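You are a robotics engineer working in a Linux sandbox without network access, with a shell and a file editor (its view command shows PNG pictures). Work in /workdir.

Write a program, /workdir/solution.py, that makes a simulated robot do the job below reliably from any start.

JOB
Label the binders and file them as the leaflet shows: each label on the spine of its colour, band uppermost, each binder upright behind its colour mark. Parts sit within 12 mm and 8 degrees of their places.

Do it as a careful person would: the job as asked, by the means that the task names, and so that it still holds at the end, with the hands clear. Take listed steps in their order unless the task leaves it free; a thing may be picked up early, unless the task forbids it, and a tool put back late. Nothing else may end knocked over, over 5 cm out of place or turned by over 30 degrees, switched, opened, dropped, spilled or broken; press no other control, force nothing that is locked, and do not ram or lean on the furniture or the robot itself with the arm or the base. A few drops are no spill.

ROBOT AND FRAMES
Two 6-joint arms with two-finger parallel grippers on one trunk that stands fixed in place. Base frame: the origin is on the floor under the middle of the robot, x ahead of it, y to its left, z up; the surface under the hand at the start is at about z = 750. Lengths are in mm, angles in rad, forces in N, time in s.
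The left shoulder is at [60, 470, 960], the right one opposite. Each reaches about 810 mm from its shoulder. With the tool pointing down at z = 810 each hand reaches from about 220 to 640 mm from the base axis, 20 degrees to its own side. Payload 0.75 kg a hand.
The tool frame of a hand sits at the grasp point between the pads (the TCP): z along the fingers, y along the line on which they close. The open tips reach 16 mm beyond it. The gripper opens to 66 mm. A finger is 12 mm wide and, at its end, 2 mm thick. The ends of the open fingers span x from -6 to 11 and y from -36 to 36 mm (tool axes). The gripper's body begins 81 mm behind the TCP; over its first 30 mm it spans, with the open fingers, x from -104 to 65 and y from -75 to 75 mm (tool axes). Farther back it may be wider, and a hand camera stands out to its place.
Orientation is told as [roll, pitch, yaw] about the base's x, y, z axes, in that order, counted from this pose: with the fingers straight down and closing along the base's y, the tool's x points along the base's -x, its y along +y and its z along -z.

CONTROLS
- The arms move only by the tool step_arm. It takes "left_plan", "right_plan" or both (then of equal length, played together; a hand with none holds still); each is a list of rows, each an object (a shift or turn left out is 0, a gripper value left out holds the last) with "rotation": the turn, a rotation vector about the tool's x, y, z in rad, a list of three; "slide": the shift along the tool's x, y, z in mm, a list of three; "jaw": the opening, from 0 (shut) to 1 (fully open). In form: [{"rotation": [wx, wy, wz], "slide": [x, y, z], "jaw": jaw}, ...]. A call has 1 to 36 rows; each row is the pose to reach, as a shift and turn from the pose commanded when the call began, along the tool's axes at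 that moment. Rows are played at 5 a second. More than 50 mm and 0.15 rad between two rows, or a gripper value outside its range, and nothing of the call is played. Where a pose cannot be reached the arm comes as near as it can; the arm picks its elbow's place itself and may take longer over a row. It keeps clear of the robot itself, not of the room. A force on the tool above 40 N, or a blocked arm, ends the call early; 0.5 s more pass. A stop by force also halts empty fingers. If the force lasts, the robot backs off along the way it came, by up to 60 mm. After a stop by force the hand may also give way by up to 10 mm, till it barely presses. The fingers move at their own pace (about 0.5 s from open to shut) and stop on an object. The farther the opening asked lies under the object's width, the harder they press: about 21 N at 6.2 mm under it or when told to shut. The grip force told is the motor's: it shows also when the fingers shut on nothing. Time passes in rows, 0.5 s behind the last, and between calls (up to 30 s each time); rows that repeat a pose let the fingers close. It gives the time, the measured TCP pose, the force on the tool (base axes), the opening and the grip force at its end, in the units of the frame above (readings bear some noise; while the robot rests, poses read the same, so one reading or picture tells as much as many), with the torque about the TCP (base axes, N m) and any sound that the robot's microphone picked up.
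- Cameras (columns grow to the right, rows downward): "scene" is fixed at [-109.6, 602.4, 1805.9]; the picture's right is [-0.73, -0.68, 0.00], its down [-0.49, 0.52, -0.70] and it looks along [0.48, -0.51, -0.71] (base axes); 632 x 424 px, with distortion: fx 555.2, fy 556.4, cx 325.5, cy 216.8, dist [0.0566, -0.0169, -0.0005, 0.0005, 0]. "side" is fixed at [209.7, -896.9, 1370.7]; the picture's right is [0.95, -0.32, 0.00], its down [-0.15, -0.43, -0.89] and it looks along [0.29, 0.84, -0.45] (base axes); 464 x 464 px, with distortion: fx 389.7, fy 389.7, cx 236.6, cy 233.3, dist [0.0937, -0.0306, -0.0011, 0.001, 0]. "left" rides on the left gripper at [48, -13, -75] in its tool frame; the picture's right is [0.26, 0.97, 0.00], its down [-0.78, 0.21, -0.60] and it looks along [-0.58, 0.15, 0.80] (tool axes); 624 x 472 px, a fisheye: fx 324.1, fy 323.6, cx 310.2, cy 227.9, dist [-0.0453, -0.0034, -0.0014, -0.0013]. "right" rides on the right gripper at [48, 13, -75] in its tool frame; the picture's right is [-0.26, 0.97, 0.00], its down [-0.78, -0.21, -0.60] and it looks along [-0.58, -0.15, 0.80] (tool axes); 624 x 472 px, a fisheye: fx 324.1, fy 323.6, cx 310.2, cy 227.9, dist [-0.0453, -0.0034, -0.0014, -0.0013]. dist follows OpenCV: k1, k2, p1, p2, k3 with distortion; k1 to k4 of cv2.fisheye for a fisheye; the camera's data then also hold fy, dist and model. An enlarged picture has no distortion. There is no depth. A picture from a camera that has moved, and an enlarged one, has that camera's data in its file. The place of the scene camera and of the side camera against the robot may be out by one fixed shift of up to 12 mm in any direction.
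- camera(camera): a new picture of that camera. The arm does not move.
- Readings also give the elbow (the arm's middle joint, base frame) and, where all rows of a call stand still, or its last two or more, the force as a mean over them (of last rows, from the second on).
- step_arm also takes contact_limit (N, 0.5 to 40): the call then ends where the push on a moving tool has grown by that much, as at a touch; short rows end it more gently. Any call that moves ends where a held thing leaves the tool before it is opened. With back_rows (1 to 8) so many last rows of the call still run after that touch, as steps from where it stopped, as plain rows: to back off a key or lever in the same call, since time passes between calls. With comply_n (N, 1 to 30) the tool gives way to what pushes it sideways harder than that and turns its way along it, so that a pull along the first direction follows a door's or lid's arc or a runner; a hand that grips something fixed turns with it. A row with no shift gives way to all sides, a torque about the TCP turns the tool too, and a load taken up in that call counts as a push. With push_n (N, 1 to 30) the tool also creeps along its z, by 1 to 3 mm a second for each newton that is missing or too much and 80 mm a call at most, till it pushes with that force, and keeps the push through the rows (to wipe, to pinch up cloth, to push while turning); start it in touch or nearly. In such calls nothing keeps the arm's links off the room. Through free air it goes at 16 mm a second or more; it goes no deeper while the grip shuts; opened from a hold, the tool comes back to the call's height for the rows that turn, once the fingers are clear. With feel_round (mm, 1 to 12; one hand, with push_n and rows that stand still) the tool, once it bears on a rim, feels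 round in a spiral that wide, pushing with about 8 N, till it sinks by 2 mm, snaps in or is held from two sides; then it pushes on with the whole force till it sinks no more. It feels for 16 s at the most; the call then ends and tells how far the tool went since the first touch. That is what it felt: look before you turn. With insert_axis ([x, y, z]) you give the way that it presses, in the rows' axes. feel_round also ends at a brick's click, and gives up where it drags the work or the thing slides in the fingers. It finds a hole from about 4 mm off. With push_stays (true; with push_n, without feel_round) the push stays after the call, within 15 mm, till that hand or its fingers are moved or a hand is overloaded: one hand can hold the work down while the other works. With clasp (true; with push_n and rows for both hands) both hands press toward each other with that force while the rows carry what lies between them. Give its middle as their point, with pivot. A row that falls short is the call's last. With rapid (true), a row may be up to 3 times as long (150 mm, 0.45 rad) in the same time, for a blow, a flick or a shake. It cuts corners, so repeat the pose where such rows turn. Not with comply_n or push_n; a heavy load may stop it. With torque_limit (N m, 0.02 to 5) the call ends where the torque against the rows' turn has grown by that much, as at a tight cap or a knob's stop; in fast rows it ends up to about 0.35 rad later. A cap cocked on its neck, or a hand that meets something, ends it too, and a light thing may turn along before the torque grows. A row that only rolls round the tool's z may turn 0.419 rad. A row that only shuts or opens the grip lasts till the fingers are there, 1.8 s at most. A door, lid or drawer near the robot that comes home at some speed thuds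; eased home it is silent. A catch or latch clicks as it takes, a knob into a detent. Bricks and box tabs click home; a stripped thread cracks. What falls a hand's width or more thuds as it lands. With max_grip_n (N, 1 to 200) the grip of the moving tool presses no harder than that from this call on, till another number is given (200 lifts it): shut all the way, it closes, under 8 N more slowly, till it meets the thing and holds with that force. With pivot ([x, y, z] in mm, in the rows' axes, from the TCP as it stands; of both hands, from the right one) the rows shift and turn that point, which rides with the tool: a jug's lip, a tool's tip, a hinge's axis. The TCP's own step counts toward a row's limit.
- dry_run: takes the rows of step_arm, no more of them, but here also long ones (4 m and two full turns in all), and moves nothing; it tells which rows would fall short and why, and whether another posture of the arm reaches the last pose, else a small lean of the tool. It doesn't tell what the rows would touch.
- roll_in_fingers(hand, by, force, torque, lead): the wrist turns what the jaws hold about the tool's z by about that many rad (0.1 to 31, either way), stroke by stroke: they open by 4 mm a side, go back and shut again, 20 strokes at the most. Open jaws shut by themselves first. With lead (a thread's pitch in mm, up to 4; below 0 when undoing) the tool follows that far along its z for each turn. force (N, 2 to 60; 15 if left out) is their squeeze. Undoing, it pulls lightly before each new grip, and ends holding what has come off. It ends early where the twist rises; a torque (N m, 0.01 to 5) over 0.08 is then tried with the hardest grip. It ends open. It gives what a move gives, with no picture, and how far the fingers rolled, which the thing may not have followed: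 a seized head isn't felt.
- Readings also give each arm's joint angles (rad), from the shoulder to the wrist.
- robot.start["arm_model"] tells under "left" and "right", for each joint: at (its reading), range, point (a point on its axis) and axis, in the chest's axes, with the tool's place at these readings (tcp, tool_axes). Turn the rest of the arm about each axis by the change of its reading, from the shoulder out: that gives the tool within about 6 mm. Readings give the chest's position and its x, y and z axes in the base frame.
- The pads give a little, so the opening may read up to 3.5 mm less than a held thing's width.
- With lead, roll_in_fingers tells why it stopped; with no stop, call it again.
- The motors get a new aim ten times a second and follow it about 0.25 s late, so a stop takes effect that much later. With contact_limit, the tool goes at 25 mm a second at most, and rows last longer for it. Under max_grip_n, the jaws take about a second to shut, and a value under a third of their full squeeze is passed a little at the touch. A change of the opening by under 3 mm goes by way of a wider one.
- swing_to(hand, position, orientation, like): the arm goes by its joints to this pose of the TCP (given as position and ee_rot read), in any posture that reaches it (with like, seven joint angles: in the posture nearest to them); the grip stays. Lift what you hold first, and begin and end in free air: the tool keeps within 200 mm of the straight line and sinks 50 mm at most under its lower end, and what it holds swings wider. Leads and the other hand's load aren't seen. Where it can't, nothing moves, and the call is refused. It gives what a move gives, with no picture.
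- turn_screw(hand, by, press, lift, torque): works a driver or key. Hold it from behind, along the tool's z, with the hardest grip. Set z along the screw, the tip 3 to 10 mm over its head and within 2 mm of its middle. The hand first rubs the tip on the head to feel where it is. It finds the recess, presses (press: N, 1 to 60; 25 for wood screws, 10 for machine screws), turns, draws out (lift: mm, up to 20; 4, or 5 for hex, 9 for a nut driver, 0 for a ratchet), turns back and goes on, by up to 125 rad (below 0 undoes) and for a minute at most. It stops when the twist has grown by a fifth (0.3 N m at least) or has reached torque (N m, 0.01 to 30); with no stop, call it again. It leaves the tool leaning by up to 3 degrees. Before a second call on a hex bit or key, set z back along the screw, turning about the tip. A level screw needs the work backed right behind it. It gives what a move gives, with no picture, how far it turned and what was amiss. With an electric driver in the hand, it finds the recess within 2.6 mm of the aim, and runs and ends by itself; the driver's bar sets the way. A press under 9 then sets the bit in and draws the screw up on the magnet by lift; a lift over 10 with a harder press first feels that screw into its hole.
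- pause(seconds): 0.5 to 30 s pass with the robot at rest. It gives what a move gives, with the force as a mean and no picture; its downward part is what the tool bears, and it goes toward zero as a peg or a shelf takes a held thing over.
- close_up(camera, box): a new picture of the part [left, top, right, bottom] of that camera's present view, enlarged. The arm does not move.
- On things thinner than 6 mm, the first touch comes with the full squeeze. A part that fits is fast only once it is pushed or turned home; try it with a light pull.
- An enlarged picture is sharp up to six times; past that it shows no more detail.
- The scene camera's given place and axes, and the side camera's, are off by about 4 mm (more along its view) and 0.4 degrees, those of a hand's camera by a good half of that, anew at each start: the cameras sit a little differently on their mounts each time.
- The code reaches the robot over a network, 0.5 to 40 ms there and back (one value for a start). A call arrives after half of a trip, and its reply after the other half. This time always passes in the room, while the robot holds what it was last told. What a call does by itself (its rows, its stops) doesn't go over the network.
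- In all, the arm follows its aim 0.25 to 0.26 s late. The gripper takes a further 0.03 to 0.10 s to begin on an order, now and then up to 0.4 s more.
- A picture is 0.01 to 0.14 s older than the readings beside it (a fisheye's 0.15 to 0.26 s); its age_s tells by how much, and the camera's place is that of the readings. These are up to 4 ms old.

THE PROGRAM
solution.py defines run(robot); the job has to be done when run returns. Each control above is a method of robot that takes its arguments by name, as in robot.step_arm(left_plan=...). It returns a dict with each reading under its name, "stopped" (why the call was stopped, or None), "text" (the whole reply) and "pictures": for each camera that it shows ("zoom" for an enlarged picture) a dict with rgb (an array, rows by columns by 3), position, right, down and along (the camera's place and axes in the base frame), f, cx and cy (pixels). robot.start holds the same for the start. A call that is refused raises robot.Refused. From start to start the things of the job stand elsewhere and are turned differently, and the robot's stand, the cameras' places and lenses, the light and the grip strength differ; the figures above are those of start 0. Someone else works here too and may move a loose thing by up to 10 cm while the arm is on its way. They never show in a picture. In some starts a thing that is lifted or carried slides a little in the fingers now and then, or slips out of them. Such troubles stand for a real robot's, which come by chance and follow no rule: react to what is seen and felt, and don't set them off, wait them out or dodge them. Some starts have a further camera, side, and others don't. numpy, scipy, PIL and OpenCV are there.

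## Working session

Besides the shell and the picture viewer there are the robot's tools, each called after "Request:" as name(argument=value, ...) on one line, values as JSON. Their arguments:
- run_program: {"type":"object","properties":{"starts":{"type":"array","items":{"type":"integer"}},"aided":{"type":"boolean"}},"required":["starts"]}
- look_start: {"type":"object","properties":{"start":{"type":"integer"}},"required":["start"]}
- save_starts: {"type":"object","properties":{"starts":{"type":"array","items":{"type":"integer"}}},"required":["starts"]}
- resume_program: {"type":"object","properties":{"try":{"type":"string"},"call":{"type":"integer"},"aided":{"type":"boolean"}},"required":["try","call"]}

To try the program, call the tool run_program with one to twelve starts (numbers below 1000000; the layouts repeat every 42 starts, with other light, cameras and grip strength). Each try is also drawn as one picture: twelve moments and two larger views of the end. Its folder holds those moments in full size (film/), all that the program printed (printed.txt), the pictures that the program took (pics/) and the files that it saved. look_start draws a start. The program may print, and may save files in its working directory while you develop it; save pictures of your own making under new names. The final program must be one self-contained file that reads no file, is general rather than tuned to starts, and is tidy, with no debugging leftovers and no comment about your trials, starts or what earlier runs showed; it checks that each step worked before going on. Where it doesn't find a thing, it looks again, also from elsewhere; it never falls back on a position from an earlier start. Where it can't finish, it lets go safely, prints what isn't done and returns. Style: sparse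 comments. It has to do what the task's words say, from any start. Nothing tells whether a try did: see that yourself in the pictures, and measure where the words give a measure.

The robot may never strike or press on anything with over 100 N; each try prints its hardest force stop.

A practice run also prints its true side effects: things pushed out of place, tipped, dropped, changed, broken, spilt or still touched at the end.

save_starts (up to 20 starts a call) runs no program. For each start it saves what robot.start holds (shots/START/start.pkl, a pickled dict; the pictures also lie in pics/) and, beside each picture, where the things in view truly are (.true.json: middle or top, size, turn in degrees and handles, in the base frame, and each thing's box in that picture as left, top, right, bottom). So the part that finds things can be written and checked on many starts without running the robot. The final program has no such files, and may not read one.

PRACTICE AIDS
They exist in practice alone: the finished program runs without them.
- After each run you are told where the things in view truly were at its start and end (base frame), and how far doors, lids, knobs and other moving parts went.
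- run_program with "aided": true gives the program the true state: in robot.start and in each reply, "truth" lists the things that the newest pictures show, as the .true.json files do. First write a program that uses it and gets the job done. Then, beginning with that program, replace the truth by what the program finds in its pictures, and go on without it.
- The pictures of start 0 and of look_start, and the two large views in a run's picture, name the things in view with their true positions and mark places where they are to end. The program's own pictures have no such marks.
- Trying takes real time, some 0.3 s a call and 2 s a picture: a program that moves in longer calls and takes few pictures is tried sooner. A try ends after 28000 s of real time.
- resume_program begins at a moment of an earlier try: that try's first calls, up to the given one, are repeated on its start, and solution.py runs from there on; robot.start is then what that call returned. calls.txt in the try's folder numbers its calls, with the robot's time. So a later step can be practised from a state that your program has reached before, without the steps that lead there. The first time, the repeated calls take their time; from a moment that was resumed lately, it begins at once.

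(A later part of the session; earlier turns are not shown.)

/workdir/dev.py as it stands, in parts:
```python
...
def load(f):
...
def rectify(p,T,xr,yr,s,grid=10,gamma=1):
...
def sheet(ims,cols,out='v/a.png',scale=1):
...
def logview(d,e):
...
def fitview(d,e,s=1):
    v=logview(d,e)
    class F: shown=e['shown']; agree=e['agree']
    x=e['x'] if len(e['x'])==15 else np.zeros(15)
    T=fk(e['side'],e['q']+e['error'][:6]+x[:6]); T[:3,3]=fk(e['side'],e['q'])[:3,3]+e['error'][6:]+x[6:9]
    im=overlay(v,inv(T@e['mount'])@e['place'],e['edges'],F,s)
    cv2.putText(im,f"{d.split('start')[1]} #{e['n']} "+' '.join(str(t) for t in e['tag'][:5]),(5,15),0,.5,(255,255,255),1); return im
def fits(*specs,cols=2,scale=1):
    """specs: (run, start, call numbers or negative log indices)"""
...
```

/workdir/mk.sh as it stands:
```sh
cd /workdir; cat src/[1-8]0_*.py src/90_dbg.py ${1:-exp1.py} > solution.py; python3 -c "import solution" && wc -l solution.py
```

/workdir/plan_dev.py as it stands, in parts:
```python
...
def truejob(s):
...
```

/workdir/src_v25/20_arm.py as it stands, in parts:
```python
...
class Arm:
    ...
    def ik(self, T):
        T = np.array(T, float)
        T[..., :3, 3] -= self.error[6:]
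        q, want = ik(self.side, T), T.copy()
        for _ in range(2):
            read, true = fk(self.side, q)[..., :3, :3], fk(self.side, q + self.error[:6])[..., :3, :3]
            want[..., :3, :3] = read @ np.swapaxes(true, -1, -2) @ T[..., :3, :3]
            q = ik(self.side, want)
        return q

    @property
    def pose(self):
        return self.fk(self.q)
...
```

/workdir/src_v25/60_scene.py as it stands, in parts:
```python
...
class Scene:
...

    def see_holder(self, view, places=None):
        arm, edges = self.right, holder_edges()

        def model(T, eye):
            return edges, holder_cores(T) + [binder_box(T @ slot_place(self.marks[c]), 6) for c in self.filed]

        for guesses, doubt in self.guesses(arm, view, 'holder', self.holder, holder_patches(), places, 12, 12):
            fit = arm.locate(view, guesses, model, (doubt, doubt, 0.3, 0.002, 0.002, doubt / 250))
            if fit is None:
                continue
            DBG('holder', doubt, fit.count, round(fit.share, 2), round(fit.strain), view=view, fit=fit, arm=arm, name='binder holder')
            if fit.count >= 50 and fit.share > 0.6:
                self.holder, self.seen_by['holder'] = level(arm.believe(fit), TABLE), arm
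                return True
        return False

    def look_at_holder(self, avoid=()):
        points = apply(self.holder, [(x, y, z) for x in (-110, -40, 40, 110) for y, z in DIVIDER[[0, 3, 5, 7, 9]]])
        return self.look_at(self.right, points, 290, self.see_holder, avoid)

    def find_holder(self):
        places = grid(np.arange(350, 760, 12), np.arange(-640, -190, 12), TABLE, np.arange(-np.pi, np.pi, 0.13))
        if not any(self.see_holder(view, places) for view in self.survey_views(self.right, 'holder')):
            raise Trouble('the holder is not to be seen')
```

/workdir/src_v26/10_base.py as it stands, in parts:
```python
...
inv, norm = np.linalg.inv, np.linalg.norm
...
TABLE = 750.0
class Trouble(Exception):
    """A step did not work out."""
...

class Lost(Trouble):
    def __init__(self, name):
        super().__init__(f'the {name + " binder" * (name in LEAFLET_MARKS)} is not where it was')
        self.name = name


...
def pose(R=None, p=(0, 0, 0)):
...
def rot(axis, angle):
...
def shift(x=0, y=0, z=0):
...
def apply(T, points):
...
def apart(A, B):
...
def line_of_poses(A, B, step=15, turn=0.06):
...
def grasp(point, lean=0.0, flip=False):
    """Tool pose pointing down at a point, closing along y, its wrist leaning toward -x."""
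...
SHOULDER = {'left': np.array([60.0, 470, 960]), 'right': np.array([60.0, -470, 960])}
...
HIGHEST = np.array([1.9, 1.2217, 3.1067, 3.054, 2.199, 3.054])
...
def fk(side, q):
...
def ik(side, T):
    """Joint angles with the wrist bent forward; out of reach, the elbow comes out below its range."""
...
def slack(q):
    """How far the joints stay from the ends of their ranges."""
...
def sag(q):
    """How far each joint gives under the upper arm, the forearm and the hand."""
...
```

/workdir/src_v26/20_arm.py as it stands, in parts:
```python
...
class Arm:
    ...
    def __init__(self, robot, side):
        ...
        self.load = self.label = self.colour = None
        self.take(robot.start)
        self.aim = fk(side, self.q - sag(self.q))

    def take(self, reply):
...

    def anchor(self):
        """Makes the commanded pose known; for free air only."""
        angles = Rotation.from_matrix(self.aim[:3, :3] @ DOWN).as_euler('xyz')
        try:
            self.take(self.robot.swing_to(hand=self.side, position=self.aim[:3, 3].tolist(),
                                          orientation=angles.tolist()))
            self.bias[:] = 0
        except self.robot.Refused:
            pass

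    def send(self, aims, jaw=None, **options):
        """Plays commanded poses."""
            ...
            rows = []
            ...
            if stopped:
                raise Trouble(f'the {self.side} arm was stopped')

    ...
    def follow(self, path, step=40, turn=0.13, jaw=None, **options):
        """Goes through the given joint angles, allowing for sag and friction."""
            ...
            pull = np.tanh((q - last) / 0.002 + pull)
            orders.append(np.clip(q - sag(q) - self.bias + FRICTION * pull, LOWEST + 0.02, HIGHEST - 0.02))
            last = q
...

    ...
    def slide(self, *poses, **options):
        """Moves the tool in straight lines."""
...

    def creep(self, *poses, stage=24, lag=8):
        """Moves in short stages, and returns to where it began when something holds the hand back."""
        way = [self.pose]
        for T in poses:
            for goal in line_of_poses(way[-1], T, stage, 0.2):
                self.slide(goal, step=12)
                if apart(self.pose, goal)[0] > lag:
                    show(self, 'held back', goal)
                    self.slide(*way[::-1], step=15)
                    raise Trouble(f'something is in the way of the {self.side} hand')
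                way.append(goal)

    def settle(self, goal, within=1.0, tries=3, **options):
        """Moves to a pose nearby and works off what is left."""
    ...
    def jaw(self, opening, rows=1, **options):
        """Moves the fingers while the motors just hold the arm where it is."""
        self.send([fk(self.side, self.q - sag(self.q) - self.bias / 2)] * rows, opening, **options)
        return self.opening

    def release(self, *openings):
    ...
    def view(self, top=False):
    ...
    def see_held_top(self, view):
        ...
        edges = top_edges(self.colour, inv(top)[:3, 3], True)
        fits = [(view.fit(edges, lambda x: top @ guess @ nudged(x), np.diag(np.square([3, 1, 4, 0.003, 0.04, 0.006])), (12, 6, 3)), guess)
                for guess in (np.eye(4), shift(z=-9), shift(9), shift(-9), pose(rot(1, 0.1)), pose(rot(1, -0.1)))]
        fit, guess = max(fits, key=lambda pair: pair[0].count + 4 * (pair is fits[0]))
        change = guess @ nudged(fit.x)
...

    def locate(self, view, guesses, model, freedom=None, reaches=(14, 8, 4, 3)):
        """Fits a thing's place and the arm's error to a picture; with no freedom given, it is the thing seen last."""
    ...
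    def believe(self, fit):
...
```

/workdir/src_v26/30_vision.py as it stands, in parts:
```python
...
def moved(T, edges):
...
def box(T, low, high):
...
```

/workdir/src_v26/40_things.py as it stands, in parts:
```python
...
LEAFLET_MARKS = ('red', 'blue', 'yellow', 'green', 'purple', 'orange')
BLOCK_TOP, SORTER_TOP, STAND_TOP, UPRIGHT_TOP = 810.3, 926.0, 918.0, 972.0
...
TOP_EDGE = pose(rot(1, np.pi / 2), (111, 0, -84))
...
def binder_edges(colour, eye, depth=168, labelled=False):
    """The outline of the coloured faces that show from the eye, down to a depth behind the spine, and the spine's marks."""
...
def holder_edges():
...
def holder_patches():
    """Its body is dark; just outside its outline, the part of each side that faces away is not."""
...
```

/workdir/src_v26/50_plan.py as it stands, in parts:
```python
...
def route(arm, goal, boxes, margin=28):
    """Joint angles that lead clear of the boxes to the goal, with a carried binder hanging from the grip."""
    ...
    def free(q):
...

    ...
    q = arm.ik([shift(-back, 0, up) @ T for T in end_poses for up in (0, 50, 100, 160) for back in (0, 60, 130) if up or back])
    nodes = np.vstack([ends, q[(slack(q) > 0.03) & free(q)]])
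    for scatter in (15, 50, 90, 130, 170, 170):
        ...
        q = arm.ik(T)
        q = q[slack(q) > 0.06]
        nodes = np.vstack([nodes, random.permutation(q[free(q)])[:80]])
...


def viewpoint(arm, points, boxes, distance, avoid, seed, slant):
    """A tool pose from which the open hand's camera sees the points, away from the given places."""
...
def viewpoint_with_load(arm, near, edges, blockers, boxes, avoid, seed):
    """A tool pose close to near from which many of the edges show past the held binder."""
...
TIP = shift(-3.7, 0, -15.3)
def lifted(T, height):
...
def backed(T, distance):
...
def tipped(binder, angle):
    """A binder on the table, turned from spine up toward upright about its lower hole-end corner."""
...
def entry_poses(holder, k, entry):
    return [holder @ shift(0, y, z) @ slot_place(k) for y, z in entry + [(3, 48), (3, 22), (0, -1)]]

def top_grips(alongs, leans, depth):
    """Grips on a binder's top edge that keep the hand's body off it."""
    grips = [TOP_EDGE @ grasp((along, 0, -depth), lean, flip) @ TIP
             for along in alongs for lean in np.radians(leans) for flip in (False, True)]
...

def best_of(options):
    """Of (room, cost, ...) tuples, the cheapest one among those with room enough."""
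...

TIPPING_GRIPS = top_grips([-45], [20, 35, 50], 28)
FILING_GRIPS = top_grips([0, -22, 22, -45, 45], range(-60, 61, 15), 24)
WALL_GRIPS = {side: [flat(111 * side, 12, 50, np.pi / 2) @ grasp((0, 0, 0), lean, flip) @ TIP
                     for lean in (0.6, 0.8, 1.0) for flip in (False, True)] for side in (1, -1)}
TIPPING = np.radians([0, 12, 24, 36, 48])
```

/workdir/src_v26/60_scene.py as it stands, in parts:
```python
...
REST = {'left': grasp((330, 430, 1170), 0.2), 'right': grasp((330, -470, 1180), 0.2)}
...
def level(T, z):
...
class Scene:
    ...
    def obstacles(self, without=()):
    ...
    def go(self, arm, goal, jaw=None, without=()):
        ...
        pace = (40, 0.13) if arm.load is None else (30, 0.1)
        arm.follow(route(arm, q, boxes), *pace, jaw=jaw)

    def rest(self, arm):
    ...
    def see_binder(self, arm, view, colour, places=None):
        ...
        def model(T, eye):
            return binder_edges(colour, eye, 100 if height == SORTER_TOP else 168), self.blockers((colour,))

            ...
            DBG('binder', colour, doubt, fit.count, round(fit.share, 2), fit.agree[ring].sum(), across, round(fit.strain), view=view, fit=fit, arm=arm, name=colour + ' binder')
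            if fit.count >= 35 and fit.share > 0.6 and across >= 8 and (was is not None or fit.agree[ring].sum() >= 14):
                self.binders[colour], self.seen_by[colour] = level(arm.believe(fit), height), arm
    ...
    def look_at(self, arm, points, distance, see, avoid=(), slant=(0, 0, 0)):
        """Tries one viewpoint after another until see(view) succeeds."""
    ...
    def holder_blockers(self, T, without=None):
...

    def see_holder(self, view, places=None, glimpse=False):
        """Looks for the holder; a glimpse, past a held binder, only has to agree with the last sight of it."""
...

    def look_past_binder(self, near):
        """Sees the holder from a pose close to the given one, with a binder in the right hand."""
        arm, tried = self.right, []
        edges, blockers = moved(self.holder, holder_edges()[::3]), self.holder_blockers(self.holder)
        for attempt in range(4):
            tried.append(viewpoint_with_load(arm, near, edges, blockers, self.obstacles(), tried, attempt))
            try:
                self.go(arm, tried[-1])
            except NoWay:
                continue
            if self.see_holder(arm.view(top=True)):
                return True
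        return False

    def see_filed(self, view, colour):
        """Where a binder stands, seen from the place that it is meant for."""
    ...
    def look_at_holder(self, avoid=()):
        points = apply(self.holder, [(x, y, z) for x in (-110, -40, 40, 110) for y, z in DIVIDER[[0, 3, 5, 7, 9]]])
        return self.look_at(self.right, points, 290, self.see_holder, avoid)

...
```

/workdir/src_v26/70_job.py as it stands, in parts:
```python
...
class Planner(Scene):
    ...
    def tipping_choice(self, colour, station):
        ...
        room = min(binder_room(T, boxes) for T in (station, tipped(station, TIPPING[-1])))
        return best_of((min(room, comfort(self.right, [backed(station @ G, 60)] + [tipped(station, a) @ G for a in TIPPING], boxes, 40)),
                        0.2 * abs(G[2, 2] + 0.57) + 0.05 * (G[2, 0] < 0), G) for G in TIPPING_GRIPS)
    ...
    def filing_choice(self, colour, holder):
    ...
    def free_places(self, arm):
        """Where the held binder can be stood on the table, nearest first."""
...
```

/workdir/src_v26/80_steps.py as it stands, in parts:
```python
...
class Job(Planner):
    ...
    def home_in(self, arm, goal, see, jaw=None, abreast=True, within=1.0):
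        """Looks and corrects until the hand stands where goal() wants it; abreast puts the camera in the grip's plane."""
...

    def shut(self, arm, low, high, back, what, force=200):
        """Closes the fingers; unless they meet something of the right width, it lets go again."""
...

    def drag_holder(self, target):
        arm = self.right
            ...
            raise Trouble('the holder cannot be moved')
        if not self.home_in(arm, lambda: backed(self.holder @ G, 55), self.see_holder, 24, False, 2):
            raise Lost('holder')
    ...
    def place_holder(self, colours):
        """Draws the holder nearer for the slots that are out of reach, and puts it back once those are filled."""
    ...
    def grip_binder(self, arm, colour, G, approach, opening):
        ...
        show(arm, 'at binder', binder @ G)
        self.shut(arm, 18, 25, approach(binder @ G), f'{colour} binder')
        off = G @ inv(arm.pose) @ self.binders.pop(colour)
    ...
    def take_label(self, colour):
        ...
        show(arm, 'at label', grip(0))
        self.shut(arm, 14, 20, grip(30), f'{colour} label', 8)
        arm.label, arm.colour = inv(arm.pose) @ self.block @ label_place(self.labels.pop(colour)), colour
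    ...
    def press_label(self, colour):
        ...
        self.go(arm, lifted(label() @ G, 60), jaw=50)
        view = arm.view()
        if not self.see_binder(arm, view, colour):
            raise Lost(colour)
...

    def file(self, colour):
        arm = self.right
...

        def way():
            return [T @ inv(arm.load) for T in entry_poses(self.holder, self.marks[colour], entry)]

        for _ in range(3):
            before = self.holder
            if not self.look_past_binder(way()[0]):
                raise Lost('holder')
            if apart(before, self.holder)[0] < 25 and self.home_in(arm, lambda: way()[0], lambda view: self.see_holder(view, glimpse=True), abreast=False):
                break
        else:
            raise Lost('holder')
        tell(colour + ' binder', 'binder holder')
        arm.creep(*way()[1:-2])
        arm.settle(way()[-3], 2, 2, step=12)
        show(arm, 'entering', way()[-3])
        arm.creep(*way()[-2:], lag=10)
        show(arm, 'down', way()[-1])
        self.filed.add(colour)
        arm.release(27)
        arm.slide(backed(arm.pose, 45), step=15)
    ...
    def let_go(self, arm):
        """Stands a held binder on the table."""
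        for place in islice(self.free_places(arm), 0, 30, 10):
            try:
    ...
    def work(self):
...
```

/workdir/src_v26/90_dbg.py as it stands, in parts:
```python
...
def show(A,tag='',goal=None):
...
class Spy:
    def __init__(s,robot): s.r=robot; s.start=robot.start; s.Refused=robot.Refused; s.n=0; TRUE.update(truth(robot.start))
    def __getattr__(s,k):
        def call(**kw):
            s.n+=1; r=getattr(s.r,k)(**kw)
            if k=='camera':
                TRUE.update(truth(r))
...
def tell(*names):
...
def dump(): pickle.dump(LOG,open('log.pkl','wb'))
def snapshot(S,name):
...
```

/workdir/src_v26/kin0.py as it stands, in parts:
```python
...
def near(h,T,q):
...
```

```bash
cd /workdir; python3 - <<'EOF'
import re
def sub(f,a,b,n=1):
    s=open(f).read(); assert s.count(a)>=1,(f,a); open(f,'w').write(s.replace(a,b) if n==0 else s.replace(a,b,n))
f='src/20_arm.py'
sub(f,"""        self.take(robot.start)
        self.aim = fk(side, self.q - sag(self.q))
""","""        self.take(robot.start)
        self.aim = self.holding()
""")
sub(f,'''    def anchor(self):
        """Makes the commanded pose known; for free air only."""
        angles''','''    def holding(self):
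        """The commanded pose that just holds the arm where it is."""
        return fk(self.side, self.q - sag(self.q) - self.bias / 2)

    def anchor(self):
        """Makes the commanded pose known; for free air only."""
        self.bias[:] = 0
        self.aim = self.holding()
        angles''')
sub(f,"""                                          orientation=angles.tolist()))
            self.bias[:] = 0
""","""                                          orientation=angles.tolist(), like=list(self.reply[self.side + '_joint angles'])))
""")
sub(f,"LOWEST + 0.02, HIGHEST - 0.02","LOWEST + 0.04, HIGHEST - 0.04")
sub(f,'''    def creep(self, *poses, stage=24, lag=8):
        """Moves in short stages, and returns to where it began when something holds the hand back."""
        way = [self.pose]
        for T in poses:
            for goal in line_of_poses(way[-1], T, stage, 0.2):
                self.slide(goal, step=12)
                if apart(self.pose, goal)[0] > lag:
                    show(self, 'held back', goal)
                    self.slide(*way[::-1], step=15)
                    raise Trouble(f'something is in the way of the {self.side} hand')
                way.append(goal)
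''','''    def creep(self, *poses, stage=24, lag=8, came=()):
        """Moves in short stages; when something holds the hand back, it returns the way it came."""
        way = [*came, self.pose]
        try:
            for T in poses:
                for goal in line_of_poses(way[-1], T, stage, 0.2):
                    self.slide(goal, step=12)
                    if apart(self.pose, goal)[0] > lag:
                        show(self, 'held back', goal)
                        raise Blocked(f'something is in the way of the {self.side} hand')
                    way.append(goal)
        except Trouble:
            self.slide(*way[::-1], step=15)
            raise
''')
sub(f,"""        self.send([fk(self.side, self.q - sag(self.q) - self.bias / 2)] * rows, opening, **options)
""","""        self.send(line_of_poses(self.aim, self.holding(), 40, 0.12) + [self.holding()] * (rows - 1), opening, **options)
""")
sub(f,"raise Trouble(f'the {self.side} arm was stopped')","raise Blocked(f'the {self.side} arm was stopped')")
sub(f,"""                for guess in (np.eye(4), shift(z=-9), shift(9), shift(-9), pose(rot(1, 0.1)), pose(rot(1, -0.1)))]
        fit, guess = max(fits, key=lambda pair: pair[0].count + 4 * (pair is fits[0]))""","""                for guess in (np.eye(4), shift(z=-9), pose(rot(1, 0.1)), pose(rot(1, -0.1)))]
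        fit, guess = max(fits, key=lambda pair: pair[0].share + 0.06 * (pair is fits[0]))""")
sub(f,"np.diag(np.square([3, 1, 4, 0.003, 0.04, 0.006]))","np.diag(np.square([1.5, 1, 4, 0.003, 0.04, 0.006]))")
f='src/10_base.py'
sub(f,"""class Lost(Trouble):""","""class Blocked(Trouble):
    pass


class Lost(Trouble):""")
f='src/50_plan.py'
sub(f,"q[(slack(q) > 0.03) & free(q)]","q[(slack(q) > 0.1) & free(q)]")
sub(f,"q = q[slack(q) > 0.06]","q = q[slack(q) > 0.1]")
f='src/60_scene.py'
sub(f,"""        arm.follow(route(arm, q, boxes), *pace, jaw=jaw)
""","""        for _ in range(2):
            arm.follow(route(arm, q, boxes), *pace, jaw=jaw)
            far, angle = apart(arm.pose, goal)
            if far < 16 and angle < 0.08:
                return
            show(arm, 'fell short', goal)
            arm.anchor()
""")
EOF
cat > /tmp/a.py <<'EOF'
exec(open('/workdir/plan_dev.py').read())
# marks on the holder's lip
d='runs/026_start20'; L=pickle.load(open(d+'/log.pkl','rb'))
ims=[]
for e in [e for e in L if e['name']=='binder holder' and e['agree'].sum()>200][:3]:
    v=logview(d,e); x=e['x']; cam=shift(*(e['error']+x[:9])[6:])@fk(e['side'],e['q']+(e['error']+x[:9])[:6])@e['mount']
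    p=dict(v.lens); p.update(position=cam[:3,3],right=cam[:3,0],down=cam[:3,1],along=cam[:3,2])
    print(e['n'],apply(inv(e['place']),cam[:3,3]))
    ims.append(rectify(p,e['place']@shift(0,-92,0)@pose(rot(0,np.pi/2)),(-125,125),(-10,50),4,10,.7))
sheet(ims,1)
EOF
python3 /tmp/a.py
```

```text
20 [   2.14 -234.06  535.36]
23 [192.05 -33.05 365.34]
152 [-103.54  -46.91  343.32]
```

View /workdir/v/a.png

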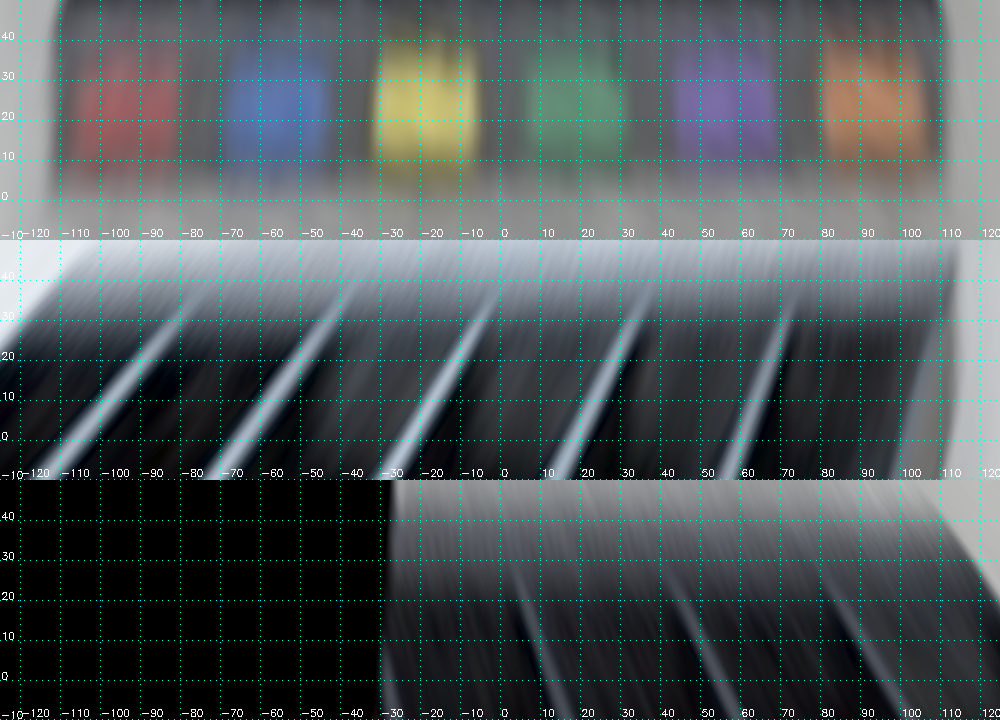

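```bash
cd /workdir; cat > /tmp/sub.py <<'EOF'
def sub(f,a,b,n=1):
    f='/workdir/src/'+[x for x in __import__('os').listdir('/workdir/src') if x.startswith(str(f))][0]
    s=open(f).read(); assert s.count(a)>=1,(f,a); open(f,'w').write(s.replace(a,b) if n==0 else s.replace(a,b,n))
def between(f,a,b,new):
    f='/workdir/src/'+[x for x in __import__('os').listdir('/workdir/src') if x.startswith(str(f))][0]
    s=open(f).read(); i=s.index(a); j=s.index(b,i+1) if b else len(s); open(f,'w').write(s[:i]+new+s[j:])
EOF
python3 - <<'EOF'
exec(open('/tmp/sub.py').read())
sub(50,"[(3, 48), (3, 22), (0, -1)]","[(3, 48), (3, 17), (1, 8), (0, -1)]")
sub(50,"""    grips = [TOP_EDGE @ grasp((along, 0, -depth), lean, flip) @ TIP""","""    grips = [TOP_EDGE @ grasp((along, 0, -depth(lean)), lean, flip) @ TIP""")
sub(50,"""def best_of(options):""",'''def bulge(G):
    """How far the fingers' flanks stand out from a binder's middle plane, where its neighbour would be."""
    flanks = np.linspace([(8.2, 5.6, 15.3), (-0.7, 5.6, 15.3)], [(21, 30, -45), (-31, 30, -53)], 40).reshape(-1, 3)
    x, _, z = apply(G, flanks * (1, 0, 1)).T
    return 11 + flanks[(x < 113) & (np.abs(z + 84) < 86), 1].max()


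def best_of(options):''')
sub(50,"top_grips([-45], [20, 35, 50], 28)","top_grips([-45], [20, 35, 50], lambda lean: 28)")
sub(50,"FILING_GRIPS = top_grips([0, -22, 22, -45, 45], range(-60, 61, 15), 24)","FILING_GRIPS = [G for G in top_grips([0, -22, 22, -45, 45], range(-60, 61, 15), lambda lean: 23 * np.cos(lean) + 1) if bulge(G) < 33]")
EOF
cat > /tmp/seq.py <<'EOF'
exec(open('/workdir/plan_dev.py').read())
def DBG(*a,**k): pass
print(len(FILING_GRIPS),[(round(G[2,3]+84),round(np.degrees(np.arcsin(-G[2,2]))),round(bulge(G))) for G in FILING_GRIPS if abs(G[2,2])>.45])
def drag(self,t): self.out.append(f'D{apart(self.holder,t)[0]:.0f}'); self.holder=t
Job.drag_holder=drag
for s in (map(int,sys.argv[1:]) if len(sys.argv)>1 else range(40)):
    J=truejob(s); J.near_side = 1 if apply(inv(J.holder), SHOULDER['right'])[0] > 0 else -1; J.out=[]
    order=sorted(LEAFLET_MARKS, key=lambda c: J.marks[c]*J.near_side); J.left.q=J.left.ik(REST['left']); h0=J.holder; t=time.time()
    for k,c in enumerate(order):
        J.place_holder(order[k:]); f=J.filing_choice(c,J.holder)
        J.out.append(f'{f[0]:.1f}/{np.degrees(np.arcsin(-f[2][2,2])):.0f}'); J.filed.add(c)
    print(s,*J.out,f'end {apart(h0,J.holder)[0]:.0f}',f'{time.time()-t:.0f}s')
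EOF
python3 /tmp/seq.py
```

```text
60 [(-11, -30, 30), (-4, -30, 30), (4, 30, 30), (11, 30, 30), (11, -30, 30), (18, -30, 30), (26, 30, 30), (33, 30, 30), (30, 45, 33), (-30, -45, 33), (-33, -30, 30), (-26, -30, 30), (-18, 30, 30), (-11, 30, 30), (34, -30, 30), (41, -30, 30), (49, 30, 30), (56, 30, 30), (53, 45, 33), (58, 45, 30), (56, 60, 32), (60, 60, 29), (-60, -60, 29), (-56, -60, 32), (-58, -45, 30), (-53, -45, 33), (-56, -30, 30), (-49, -30, 30), (-41, 30, 30), (-34, 30, 30)]
0 D60 0.7/-30 D40 0.6/-30 1.0/-30 0.9/0 1.0/0 1.0/0 end 20 0s
1 D90 0.8/-15 1.0/0 D70 1.0/-15 1.0/0 1.0/0 1.0/0 end 20 0s
2 D150 0.7/-30 0.7/0 0.7/0 D130 0.6/-45 0.7/-15 0.7/0 end 20 1s
3 D45 0.8/-60 D25 1.0/-60 1.0/-45 0.7/-30 1.0/-30 0.8/-15 end 20 1s
4 D90 0.8/-60 0.8/-30 D70 0.9/-60 0.8/-30 1.0/-15 1.0/0 end 20 0s
5 1.0/-45 0.8/-45 0.7/-45 0.6/-45 0.6/-30 0.7/-30 end 0 0s
6 1.0/-45 1.0/-45 1.0/-30 0.8/-30 0.7/-30 1.0/-30 end 0 0s
7 1.0/0 1.0/0 1.0/0 1.0/0 1.0/0 1.0/0 end 0 0s
8 D30 0.8/60 0.8/30 0.8/30 1.0/0 1.0/0 1.0/0 end 30 0s
9 D75 0.8/-30 D55 0.6/0 0.8/-15 0.9/0 1.0/0 1.0/0 end 20 0s
10 0.7/-30 0.9/-30 1.0/-30 1.0/-30 1.0/-30 1.0/-30 end 0 0s
11 0.7/-30 1.0/-30 0.8/-30 0.9/-30 1.0/-30 1.0/-30 end 0 0s
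12 D120 0.8/-30 1.0/0 D100 0.6/-60 0.7/-30 1.0/0 1.0/0 end 20 0s
13 1.0/-45 0.8/-30 1.0/-30 0.9/-15 1.0/0 1.0/0 end 0 0s
14 1.0/15 1.0/0 1.0/0 1.0/0 1.0/0 1.0/0 end 0 0s
15 D90 0.7/-30 1.0/0 D70 0.8/-15 1.0/0 1.0/0 1.0/0 end 20 0s
16 1.0/0 1.0/0 1.0/0 1.0/0 1.0/0 1.0/0 end 0 0s
17 1.0/-45 1.0/-30 1.0/-30 1.0/-30 1.0/-30 0.7/-30 end 0 0s
18 D75 0.9/60 1.0/45 D55 0.9/60 1.0/45 1.0/30 0.7/0 end 20 1s
19 D30 1.0/-45 0.7/-30 1.0/-15 1.0/0 1.0/0 1.0/0 end 30 0s
20 1.0/0 1.0/0 1.0/0 1.0/0 1.0/0 1.0/0 end 0 0s
21 D60 0.7/-60 D40 0.8/-60 0.6/0 1.0/0 0.9/0 0.9/-15 end 20 1s
22 0.9/15 1.0/15 0.8/0 1.0/0 1.0/0 1.0/0 end 0 0s
23 0.6/60 0.7/15 1.0/0 1.0/0 1.0/0 1.0/0 end 0 0s
24 1.0/0 1.0/0 1.0/0 1.0/0 1.0/0 1.0/0 end 0 0s
25 D135 0.8/-30 1.0/0 1.0/0 D115 0.6/-30 1.0/0 1.0/0 end 20 0s
26 D90 0.9/30 1.0/0 D70 0.7/15 1.0/0 1.0/0 1.0/0 end 20 0s
27 1.0/0 1.0/0 1.0/0 1.0/0 1.0/0 1.0/0 end 0 0s
28 0.7/0 1.0/0 1.0/0 1.0/0 1.0/0 1.0/0 end 0 0s
29 0.9/0 1.0/0 1.0/0 1.0/0 1.0/0 1.0/0 end 0 0s
30 1.0/-60 0.8/-30 1.0/-30 1.0/0 0.7/0 1.0/-15 end 0 0s
31 D60 0.7/30 D40 0.5/30 1.0/0 1.0/0 1.0/0 1.0/0 end 20 0s
32 D135 0.7/30 1.0/0 1.0/0 D115 0.7/30 1.0/0 1.0/0 end 20 1s
33 1.0/30 1.0/30 0.7/15 1.0/0 1.0/0 1.0/0 end 0 0s
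34 0.7/30 1.0/15 0.9/0 1.0/0 1.0/0 1.0/0 end 0 0s
35 1.0/0 1.0/0 1.0/0 1.0/0 1.0/0 1.0/0 end 0 0s
36 D105 0.7/0 0.9/0 D85 0.6/0 0.8/0 1.0/0 1.0/0 end 20 2s
37 1.0/-45 1.0/-30 0.9/-30 0.7/-30 1.0/-30 1.0/-30 end 0 0s
38 1.0/-30 0.8/-30 1.0/-15 1.0/-15 0.8/-15 0.9/-15 end 0 0s
39 1.0/-30 1.0/-30 1.0/-30 0.8/-30 0.9/-15 1.0/-15 end 0 0s
```

```bash
cd /workdir; python3 - <<'EOF'
exec(open('/tmp/sub.py').read())
between(60,"    def see_holder(","    def look_past_binder",'''    def see_holder(self, view, places=None):
        arm, edges, best = self.right, holder_edges(), None
        for guesses, doubt in self.guesses(arm, view, 'holder', self.holder, holder_patches(), places, 12, 12):
            fit = arm.locate(view, guesses, lambda T, eye: (edges, self.holder_blockers(T)), (doubt, doubt, 0.3, 0.002, 0.002, doubt / 250))
            if fit is None:
                continue
            DBG('holder', doubt, fit.count, round(fit.share, 2), round(fit.strain), view=view, fit=fit, arm=arm, name='binder holder')
            if best is None or fit.merit > 1.15 * best.merit:
                best = fit
            if best.count >= 70 and best.share > 0.7 and doubt < 5:
                break
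        if best is None or best.count < 70 or best.share < 0.55:
            return False
        self.holder, self.seen_by['holder'] = level(arm.believe(best), TABLE), arm
        return True

    def glimpse_holder(self, view):
        """Whether what little shows of the holder agrees with the last sight of it."""
        arm, edges = self.right, holder_edges()
        fit = arm.locate(view, [self.holder], lambda T, eye: (edges, self.holder_blockers(T)))
        if fit is None:
            return True
        DBG('holder glimpse', fit.count, round(fit.share, 2), round(fit.strain), view=view, fit=fit, arm=arm, name='binder holder')
        if fit.count >= 30 and fit.share > 0.55:
            self.holder = level(arm.believe(fit), TABLE)
        return fit.shown.sum() < 50 or fit.share > 0.35

    def holder_unmoved(self, view):
        before = self.holder
        return self.see_holder(view) and apart(before, self.holder)[0] < 18

''')
between(60,"    def look_past_binder","    def see_filed",'''    def look_past_binder(self, near):
        """Sees the holder from a pose close to near(), with a binder in the right hand."""
        arm, tried = self.right, []
        for attempt in range(5):
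            edges, blockers = moved(self.holder, holder_edges()[::3]), self.holder_blockers(self.holder)
            tried.append(viewpoint_with_load(arm, near(), edges, blockers, self.obstacles(), tried, attempt))
            try:
                self.go(arm, tried[-1])
            except NoWay:
                continue
            if self.holder_unmoved(arm.view(top=True)):
                return True
        return False

''')
sub(60,"""        return self.look_at(self.right, points, 290, self.see_holder, avoid)""","""        return self.look_at(self.right, points, 290, self.holder_unmoved, avoid)""")
sub(80,"lambda: backed(self.holder @ G, 55), self.see_holder, 24, False, 2)","lambda: backed(self.holder @ G, 55), self.holder_unmoved, 24, False, 2)")
between(80,"    def shut(","    def drag_holder",'''    def shut(self, arm, low, high, back, name, force=200):
        """Closes the fingers; unless they meet something of the right width, it lets go again."""
        wide = arm.opening
        if arm.jaw(0, max_grip_n=force) > high:
            arm.jaw(0, 5)
        if not low <= arm.opening <= high:
            show(arm, 'missed')
            arm.jaw(wide, 2)
            arm.slide(back, step=15)
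            raise Lost(name)

''')
sub(80,"approach(binder @ G), f'{colour} binder')","approach(binder @ G), colour)")
sub(80,"f'{colour} label', 8)","'block', 8)")
between(80,"        def way():","        view = arm.view()\n        self.see_holder(view, glimpse=True)",'''        def way():
            return [T @ inv(arm.load) for T in entry_poses(self.holder, self.marks[colour], entry)]

        for attempt in range(3):
            if not self.look_past_binder(lambda: way()[0]):
                raise Lost('holder')
            if self.home_in(arm, lambda: way()[0], self.glimpse_holder, abreast=False):
                tell(colour + ' binder', 'binder holder')
                try:
                    self.enter([shift(*self.holder[:3, 1] * (0, 4, -4)[attempt]) @ T for T in way()])
                    break
                except Blocked:
                    DBG('!! blocked entry')
        else:
            raise Lost('holder')
        self.filed.add(colour)
        arm.release(27)
        arm.slide(backed(arm.pose, 45), step=15)
''')
sub(80,"self.see_holder(view, glimpse=True)","self.glimpse_holder(view)")
sub(80,"    def file(self, colour):",'''    def enter(self, way):
        """Takes the held binder into its slot, and lowers it behind the lip as far as it goes."""
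        arm = self.right
        arm.creep(*way[1:-3])
        arm.settle(way[-4], 2, 2, step=12)
        show(arm, 'entering', way[-4])
        arm.creep(way[-3], stage=32, came=way[:-4])
        for goal in way[-2:]:
            arm.slide(goal, step=10)
            if apart(arm.pose, goal)[0] > 8:
                break
        show(arm, 'down', way[-1])

    def file(self, colour):''')
sub(80,"""        for place in islice(self.free_places(arm), 0, 30, 10):""","""        arm.view(top=True)
        for place in islice(self.free_places(arm), 0, 30, 10):""")
sub(60,"return binder_edges(colour, eye, 100 if height == SORTER_TOP else 168), self.blockers((colour,))","return binder_edges(colour, eye, 100 if height == SORTER_TOP else 168, colour in self.laid), self.blockers((colour,))")
sub(60,"fit.count >= 35 and fit.share > 0.6 and across >= 8","fit.count >= 35 and fit.share > (0.5 if doubt < 5 else 0.6) and across >= 8")
EOF
grep -n "===== \|!!!!!" runs/026_start2/dbg.txt | head; grep -B9 -A3 -m1 "does not reach" runs/026_start2/dbg.txt | cut -c1-200; cat > /tmp/a.py <<'EOF'
exec(open('/workdir/plan_dev.py').read())
n=[int(l.split()[-1]) for l in open('runs/026_start2/dbg.txt') if l.startswith('!!!!!')]
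L=pickle.load(open('runs/026_start2/log.pkl','rb'))
ns=[e['n'] for e in L if e['n']<=n[0]][-1]
fits((26,2,ns),(26,20,220))
EOF
python3 /tmp/a.py
```

```text
17:===== orange 
76:===== purple 
103:!!!!! the purple binder is not where it was step>stand_upright>grip_binder call 227 
110:!!!!! the purple binder is not to be seen step>find_binder call 239 
117:!!!!! the purple binder is not to be seen step>find_binder call 251 
124:!!!!! the purple binder is not to be seen step>find_binder call 263 
127:===== green 
154:!!!!! the right arm does not reach there step>stand_upright>slide call 334 
182:===== yellow 
191:!!!!! the yellow binder is not where it was step>bring>set_down call 404 
pressed r 403.5 [288.5 -75.7 934.7] e [4.3 3.2 1.4] 1.2 F [ 1.5  0.9 15. ] o 0.0 16.5   
pressed r 409.5 [ 295.4 -121.7  934.6] e [2.8 0.5 1.3] 1.3 F [ 1.9  0.7 16.2] o 0.0 16.7   
binder green 4 112 1.0 0 56 0 | err [-0.9  0.9] 1.6 #325
label green 56 1.0 [-2.5  0.4] -0.3  #325
   true ('green spine label', [289.0, -97.0, 918.0], -171.0, 0) ('green binder', [282.0, -62.0, 834.0], -171.0, 90) 
stand 1.0 [ 310. -208.  972.] 100.0 
binder green 4 84 0.8 0 52 0 | err [-1.7 -0.2] 1.4 #328
  home 4.0 0.7 
at binder r 421.1 [ 298.2 -156.2  889.4] e [0.6 0.1 1.1] 0.3 F [-4.6 -3.4  1.8] o 40.4 0.1   
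!!!!! the right arm does not reach there step>stand_upright>slide call 334 
   at l 368.5 [ 327.6  426.9 1170.1]  F [ 4.3 -1.1  4.4] o 43.8 0.1   
   at r 425.4 [263.9  12.2 997.3]  F [ -6.3 -16.   -7.3] o 21.6 20.6   
down r 431.7 [ 260.4 -229.4  953.4] e [-2.6 -0.7 -3.4] 1.0 F [1.9 1.1 9.8] o 22.8 21.1   
```

View /workdir/v/a.png

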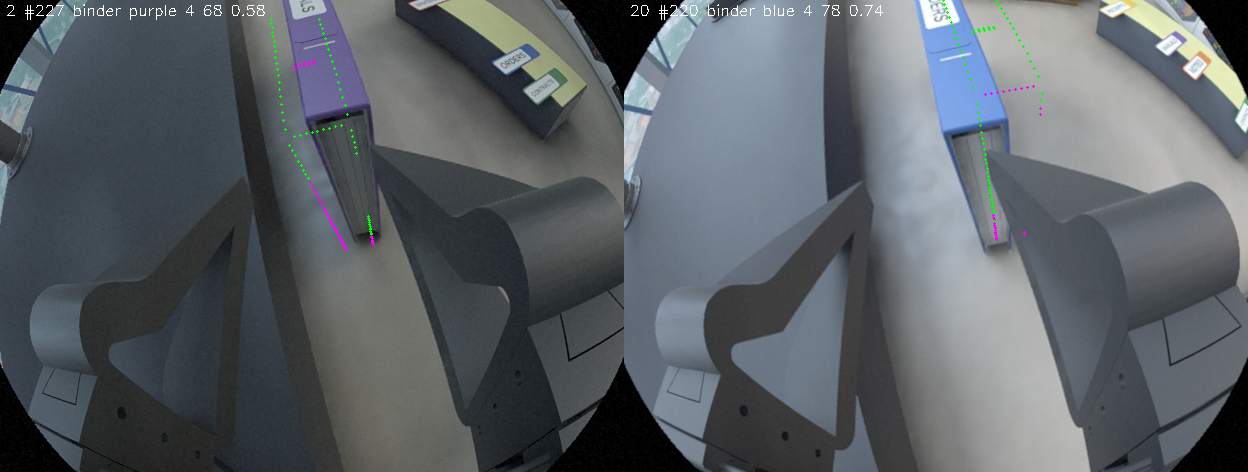

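```bash
cd /workdir; python3 - <<'EOF'
exec(open('/tmp/sub.py').read())
s=open('dev.py').read()
s=s.replace("T=fk(e['side'],e['q']+e['error'][:6]+x[:6]); T[:3,3]=fk(e['side'],e['q'])[:3,3]+e['error'][6:]+x[6:9]","T=shift(*(e['error']+x[:9])[6:])@fk(e['side'],e['q']+(e['error']+x[:9])[:6])")
open('dev.py','w').write(s)
sub(50,"TIPPING = np.radians([0, 12, 24, 36, 48])","TIPPING = np.radians([0, 12, 24, 36, 48])")
sub(70,"[tipped(station, a) @ G for a in TIPPING], boxes, 40))","[tipped(station, a) @ G for a in TIPPING] + [lifted(tipped(station, TIPPING[-1]) @ G, 35)], boxes, 40))")
sub(90,"""            s.n+=1; r=getattr(s.r,k)(**kw)
""","""            s.n+=1
            if k=='step_arm' and s.drop and s.drop(kw):
                side=[p for p in kw if p.endswith('_plan')][0]; rows=kw[side]; cut=int(s.at*(len(rows)-1)); s.drop=None
                rows=[dict(r) for r in rows[:cut+2]]
                for r in rows[cut:]: r['jaw']=0.55
                s.r.step_arm(**{side:rows}); s.n+=1
                r=s.r.step_arm(**{side:[{'jaw':0}]*3}); r['stopped']='the held thing left the tool'; DBG('DROPPED',s.n); return r
            r=getattr(s.r,k)(**kw)
""")
sub(90,"s.n=0; TRUE","s.n=0; s.drop=None; TRUE")
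EOF
cat > exp_drop.py <<'EOF'
def plan_drop(S,phase,at):
    import inspect
    def when(kw):
        names=[f.function for f in inspect.stack()]
        held=any(A.colour for A in S.arms.values())
        return held and 'go' in names and {0:'bring',1:'stand_upright',2:'look_past_binder',3:'lay_label',4:'home_in'}[phase] in names and (phase!=4 or 'file' in names)
    S.robot.drop,S.robot.at=when,at
class Done(Exception): pass
def run(robot):
    S=Job(Spy(robot)); key=tuple(int(v) for v in robot.start['left_position'][:2])
    phase,at=PLANS[key]; plan_drop(S,phase,at)
    def recover(t):
        if not isinstance(t,Slip): raise Done
        arm=[A for A in S.arms.values() if A.opening<5 and apart(A.pose,t.place)[0]<200][0]
        arm.anchor(); arm.slide(lifted(arm.pose,50),jaw=66); snapshot(S,'dropped.pkl'); DBG('LIFTED',S.robot.n); print('call',S.robot.n)
        c=apply(t.place,(0,0,-84*(t.thing=='binder'))); S.last_seen[t.colour]=t.place
        S.binders['ghost']=None; del S.binders['ghost']
        pts=np.array([(c[0]+x,c[1]+y,z) for x in (-150,0,150) for y in (-170,-60,60,170) for z in (760,880)]); tried=[]
        ob=S.obstacles; S.obstacles=lambda without=(): ob(without)+[box(shift(c[0],c[1]),(-170,-170,0),(170,170,760))]
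        for k in range(3):
            tried.append(viewpoint(arm,pts,S.obstacles(),380,tried,k,(0,0,0))); S.go(arm,tried[-1]); v=arm.view()
            class F: place=t.place; x=np.zeros(15); edges=np.zeros((1,15)); shown=agree=np.zeros(1,bool)
            DBG('around',t.colour,view=v,fit=F,arm=arm)
        tell(t.colour+' binder',t.colour+' spine label'); raise Done
    S.recover=recover
    try: S.work()
    except Done: pass
    except Exception as e:
        import traceback; DBG(traceback.format_exc()); print('FAILED',repr(e),[f.name for f in traceback.extract_tb(e.__traceback__)][1:])
    finally: dump()
EOF
python3 - <<'EOF'
import pickle
P={6:(0,.3),14:(0,.6),16:(0,.85),22:(0,.1),24:(1,.5),27:(2,.5),28:(2,.9),11:(4,.9),29:(3,.5),33:(0,.45)}
D={tuple(int(v) for v in pickle.load(open(f'/workdir/shots/{s}/start.pkl','rb'))['left_position'][:2]):p for s,p in P.items()}
open('/workdir/exp_drop.py','a').write(f'PLANS={D}\n'); print(D)
EOF
bash mk.sh exp_drop.py
```

```text
{(270, 105): (0, 0.3), (361, 211): (0, 0.6), (341, 90): (0, 0.85), (316, 159): (0, 0.1), (355, 679): (1, 0.5), (320, 149): (2, 0.5), (410, 305): (2, 0.9), (332, 119): (4, 0.9), (334, 114): (3, 0.5), (270, 104): (0, 0.45)}
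1790 solution.py
```

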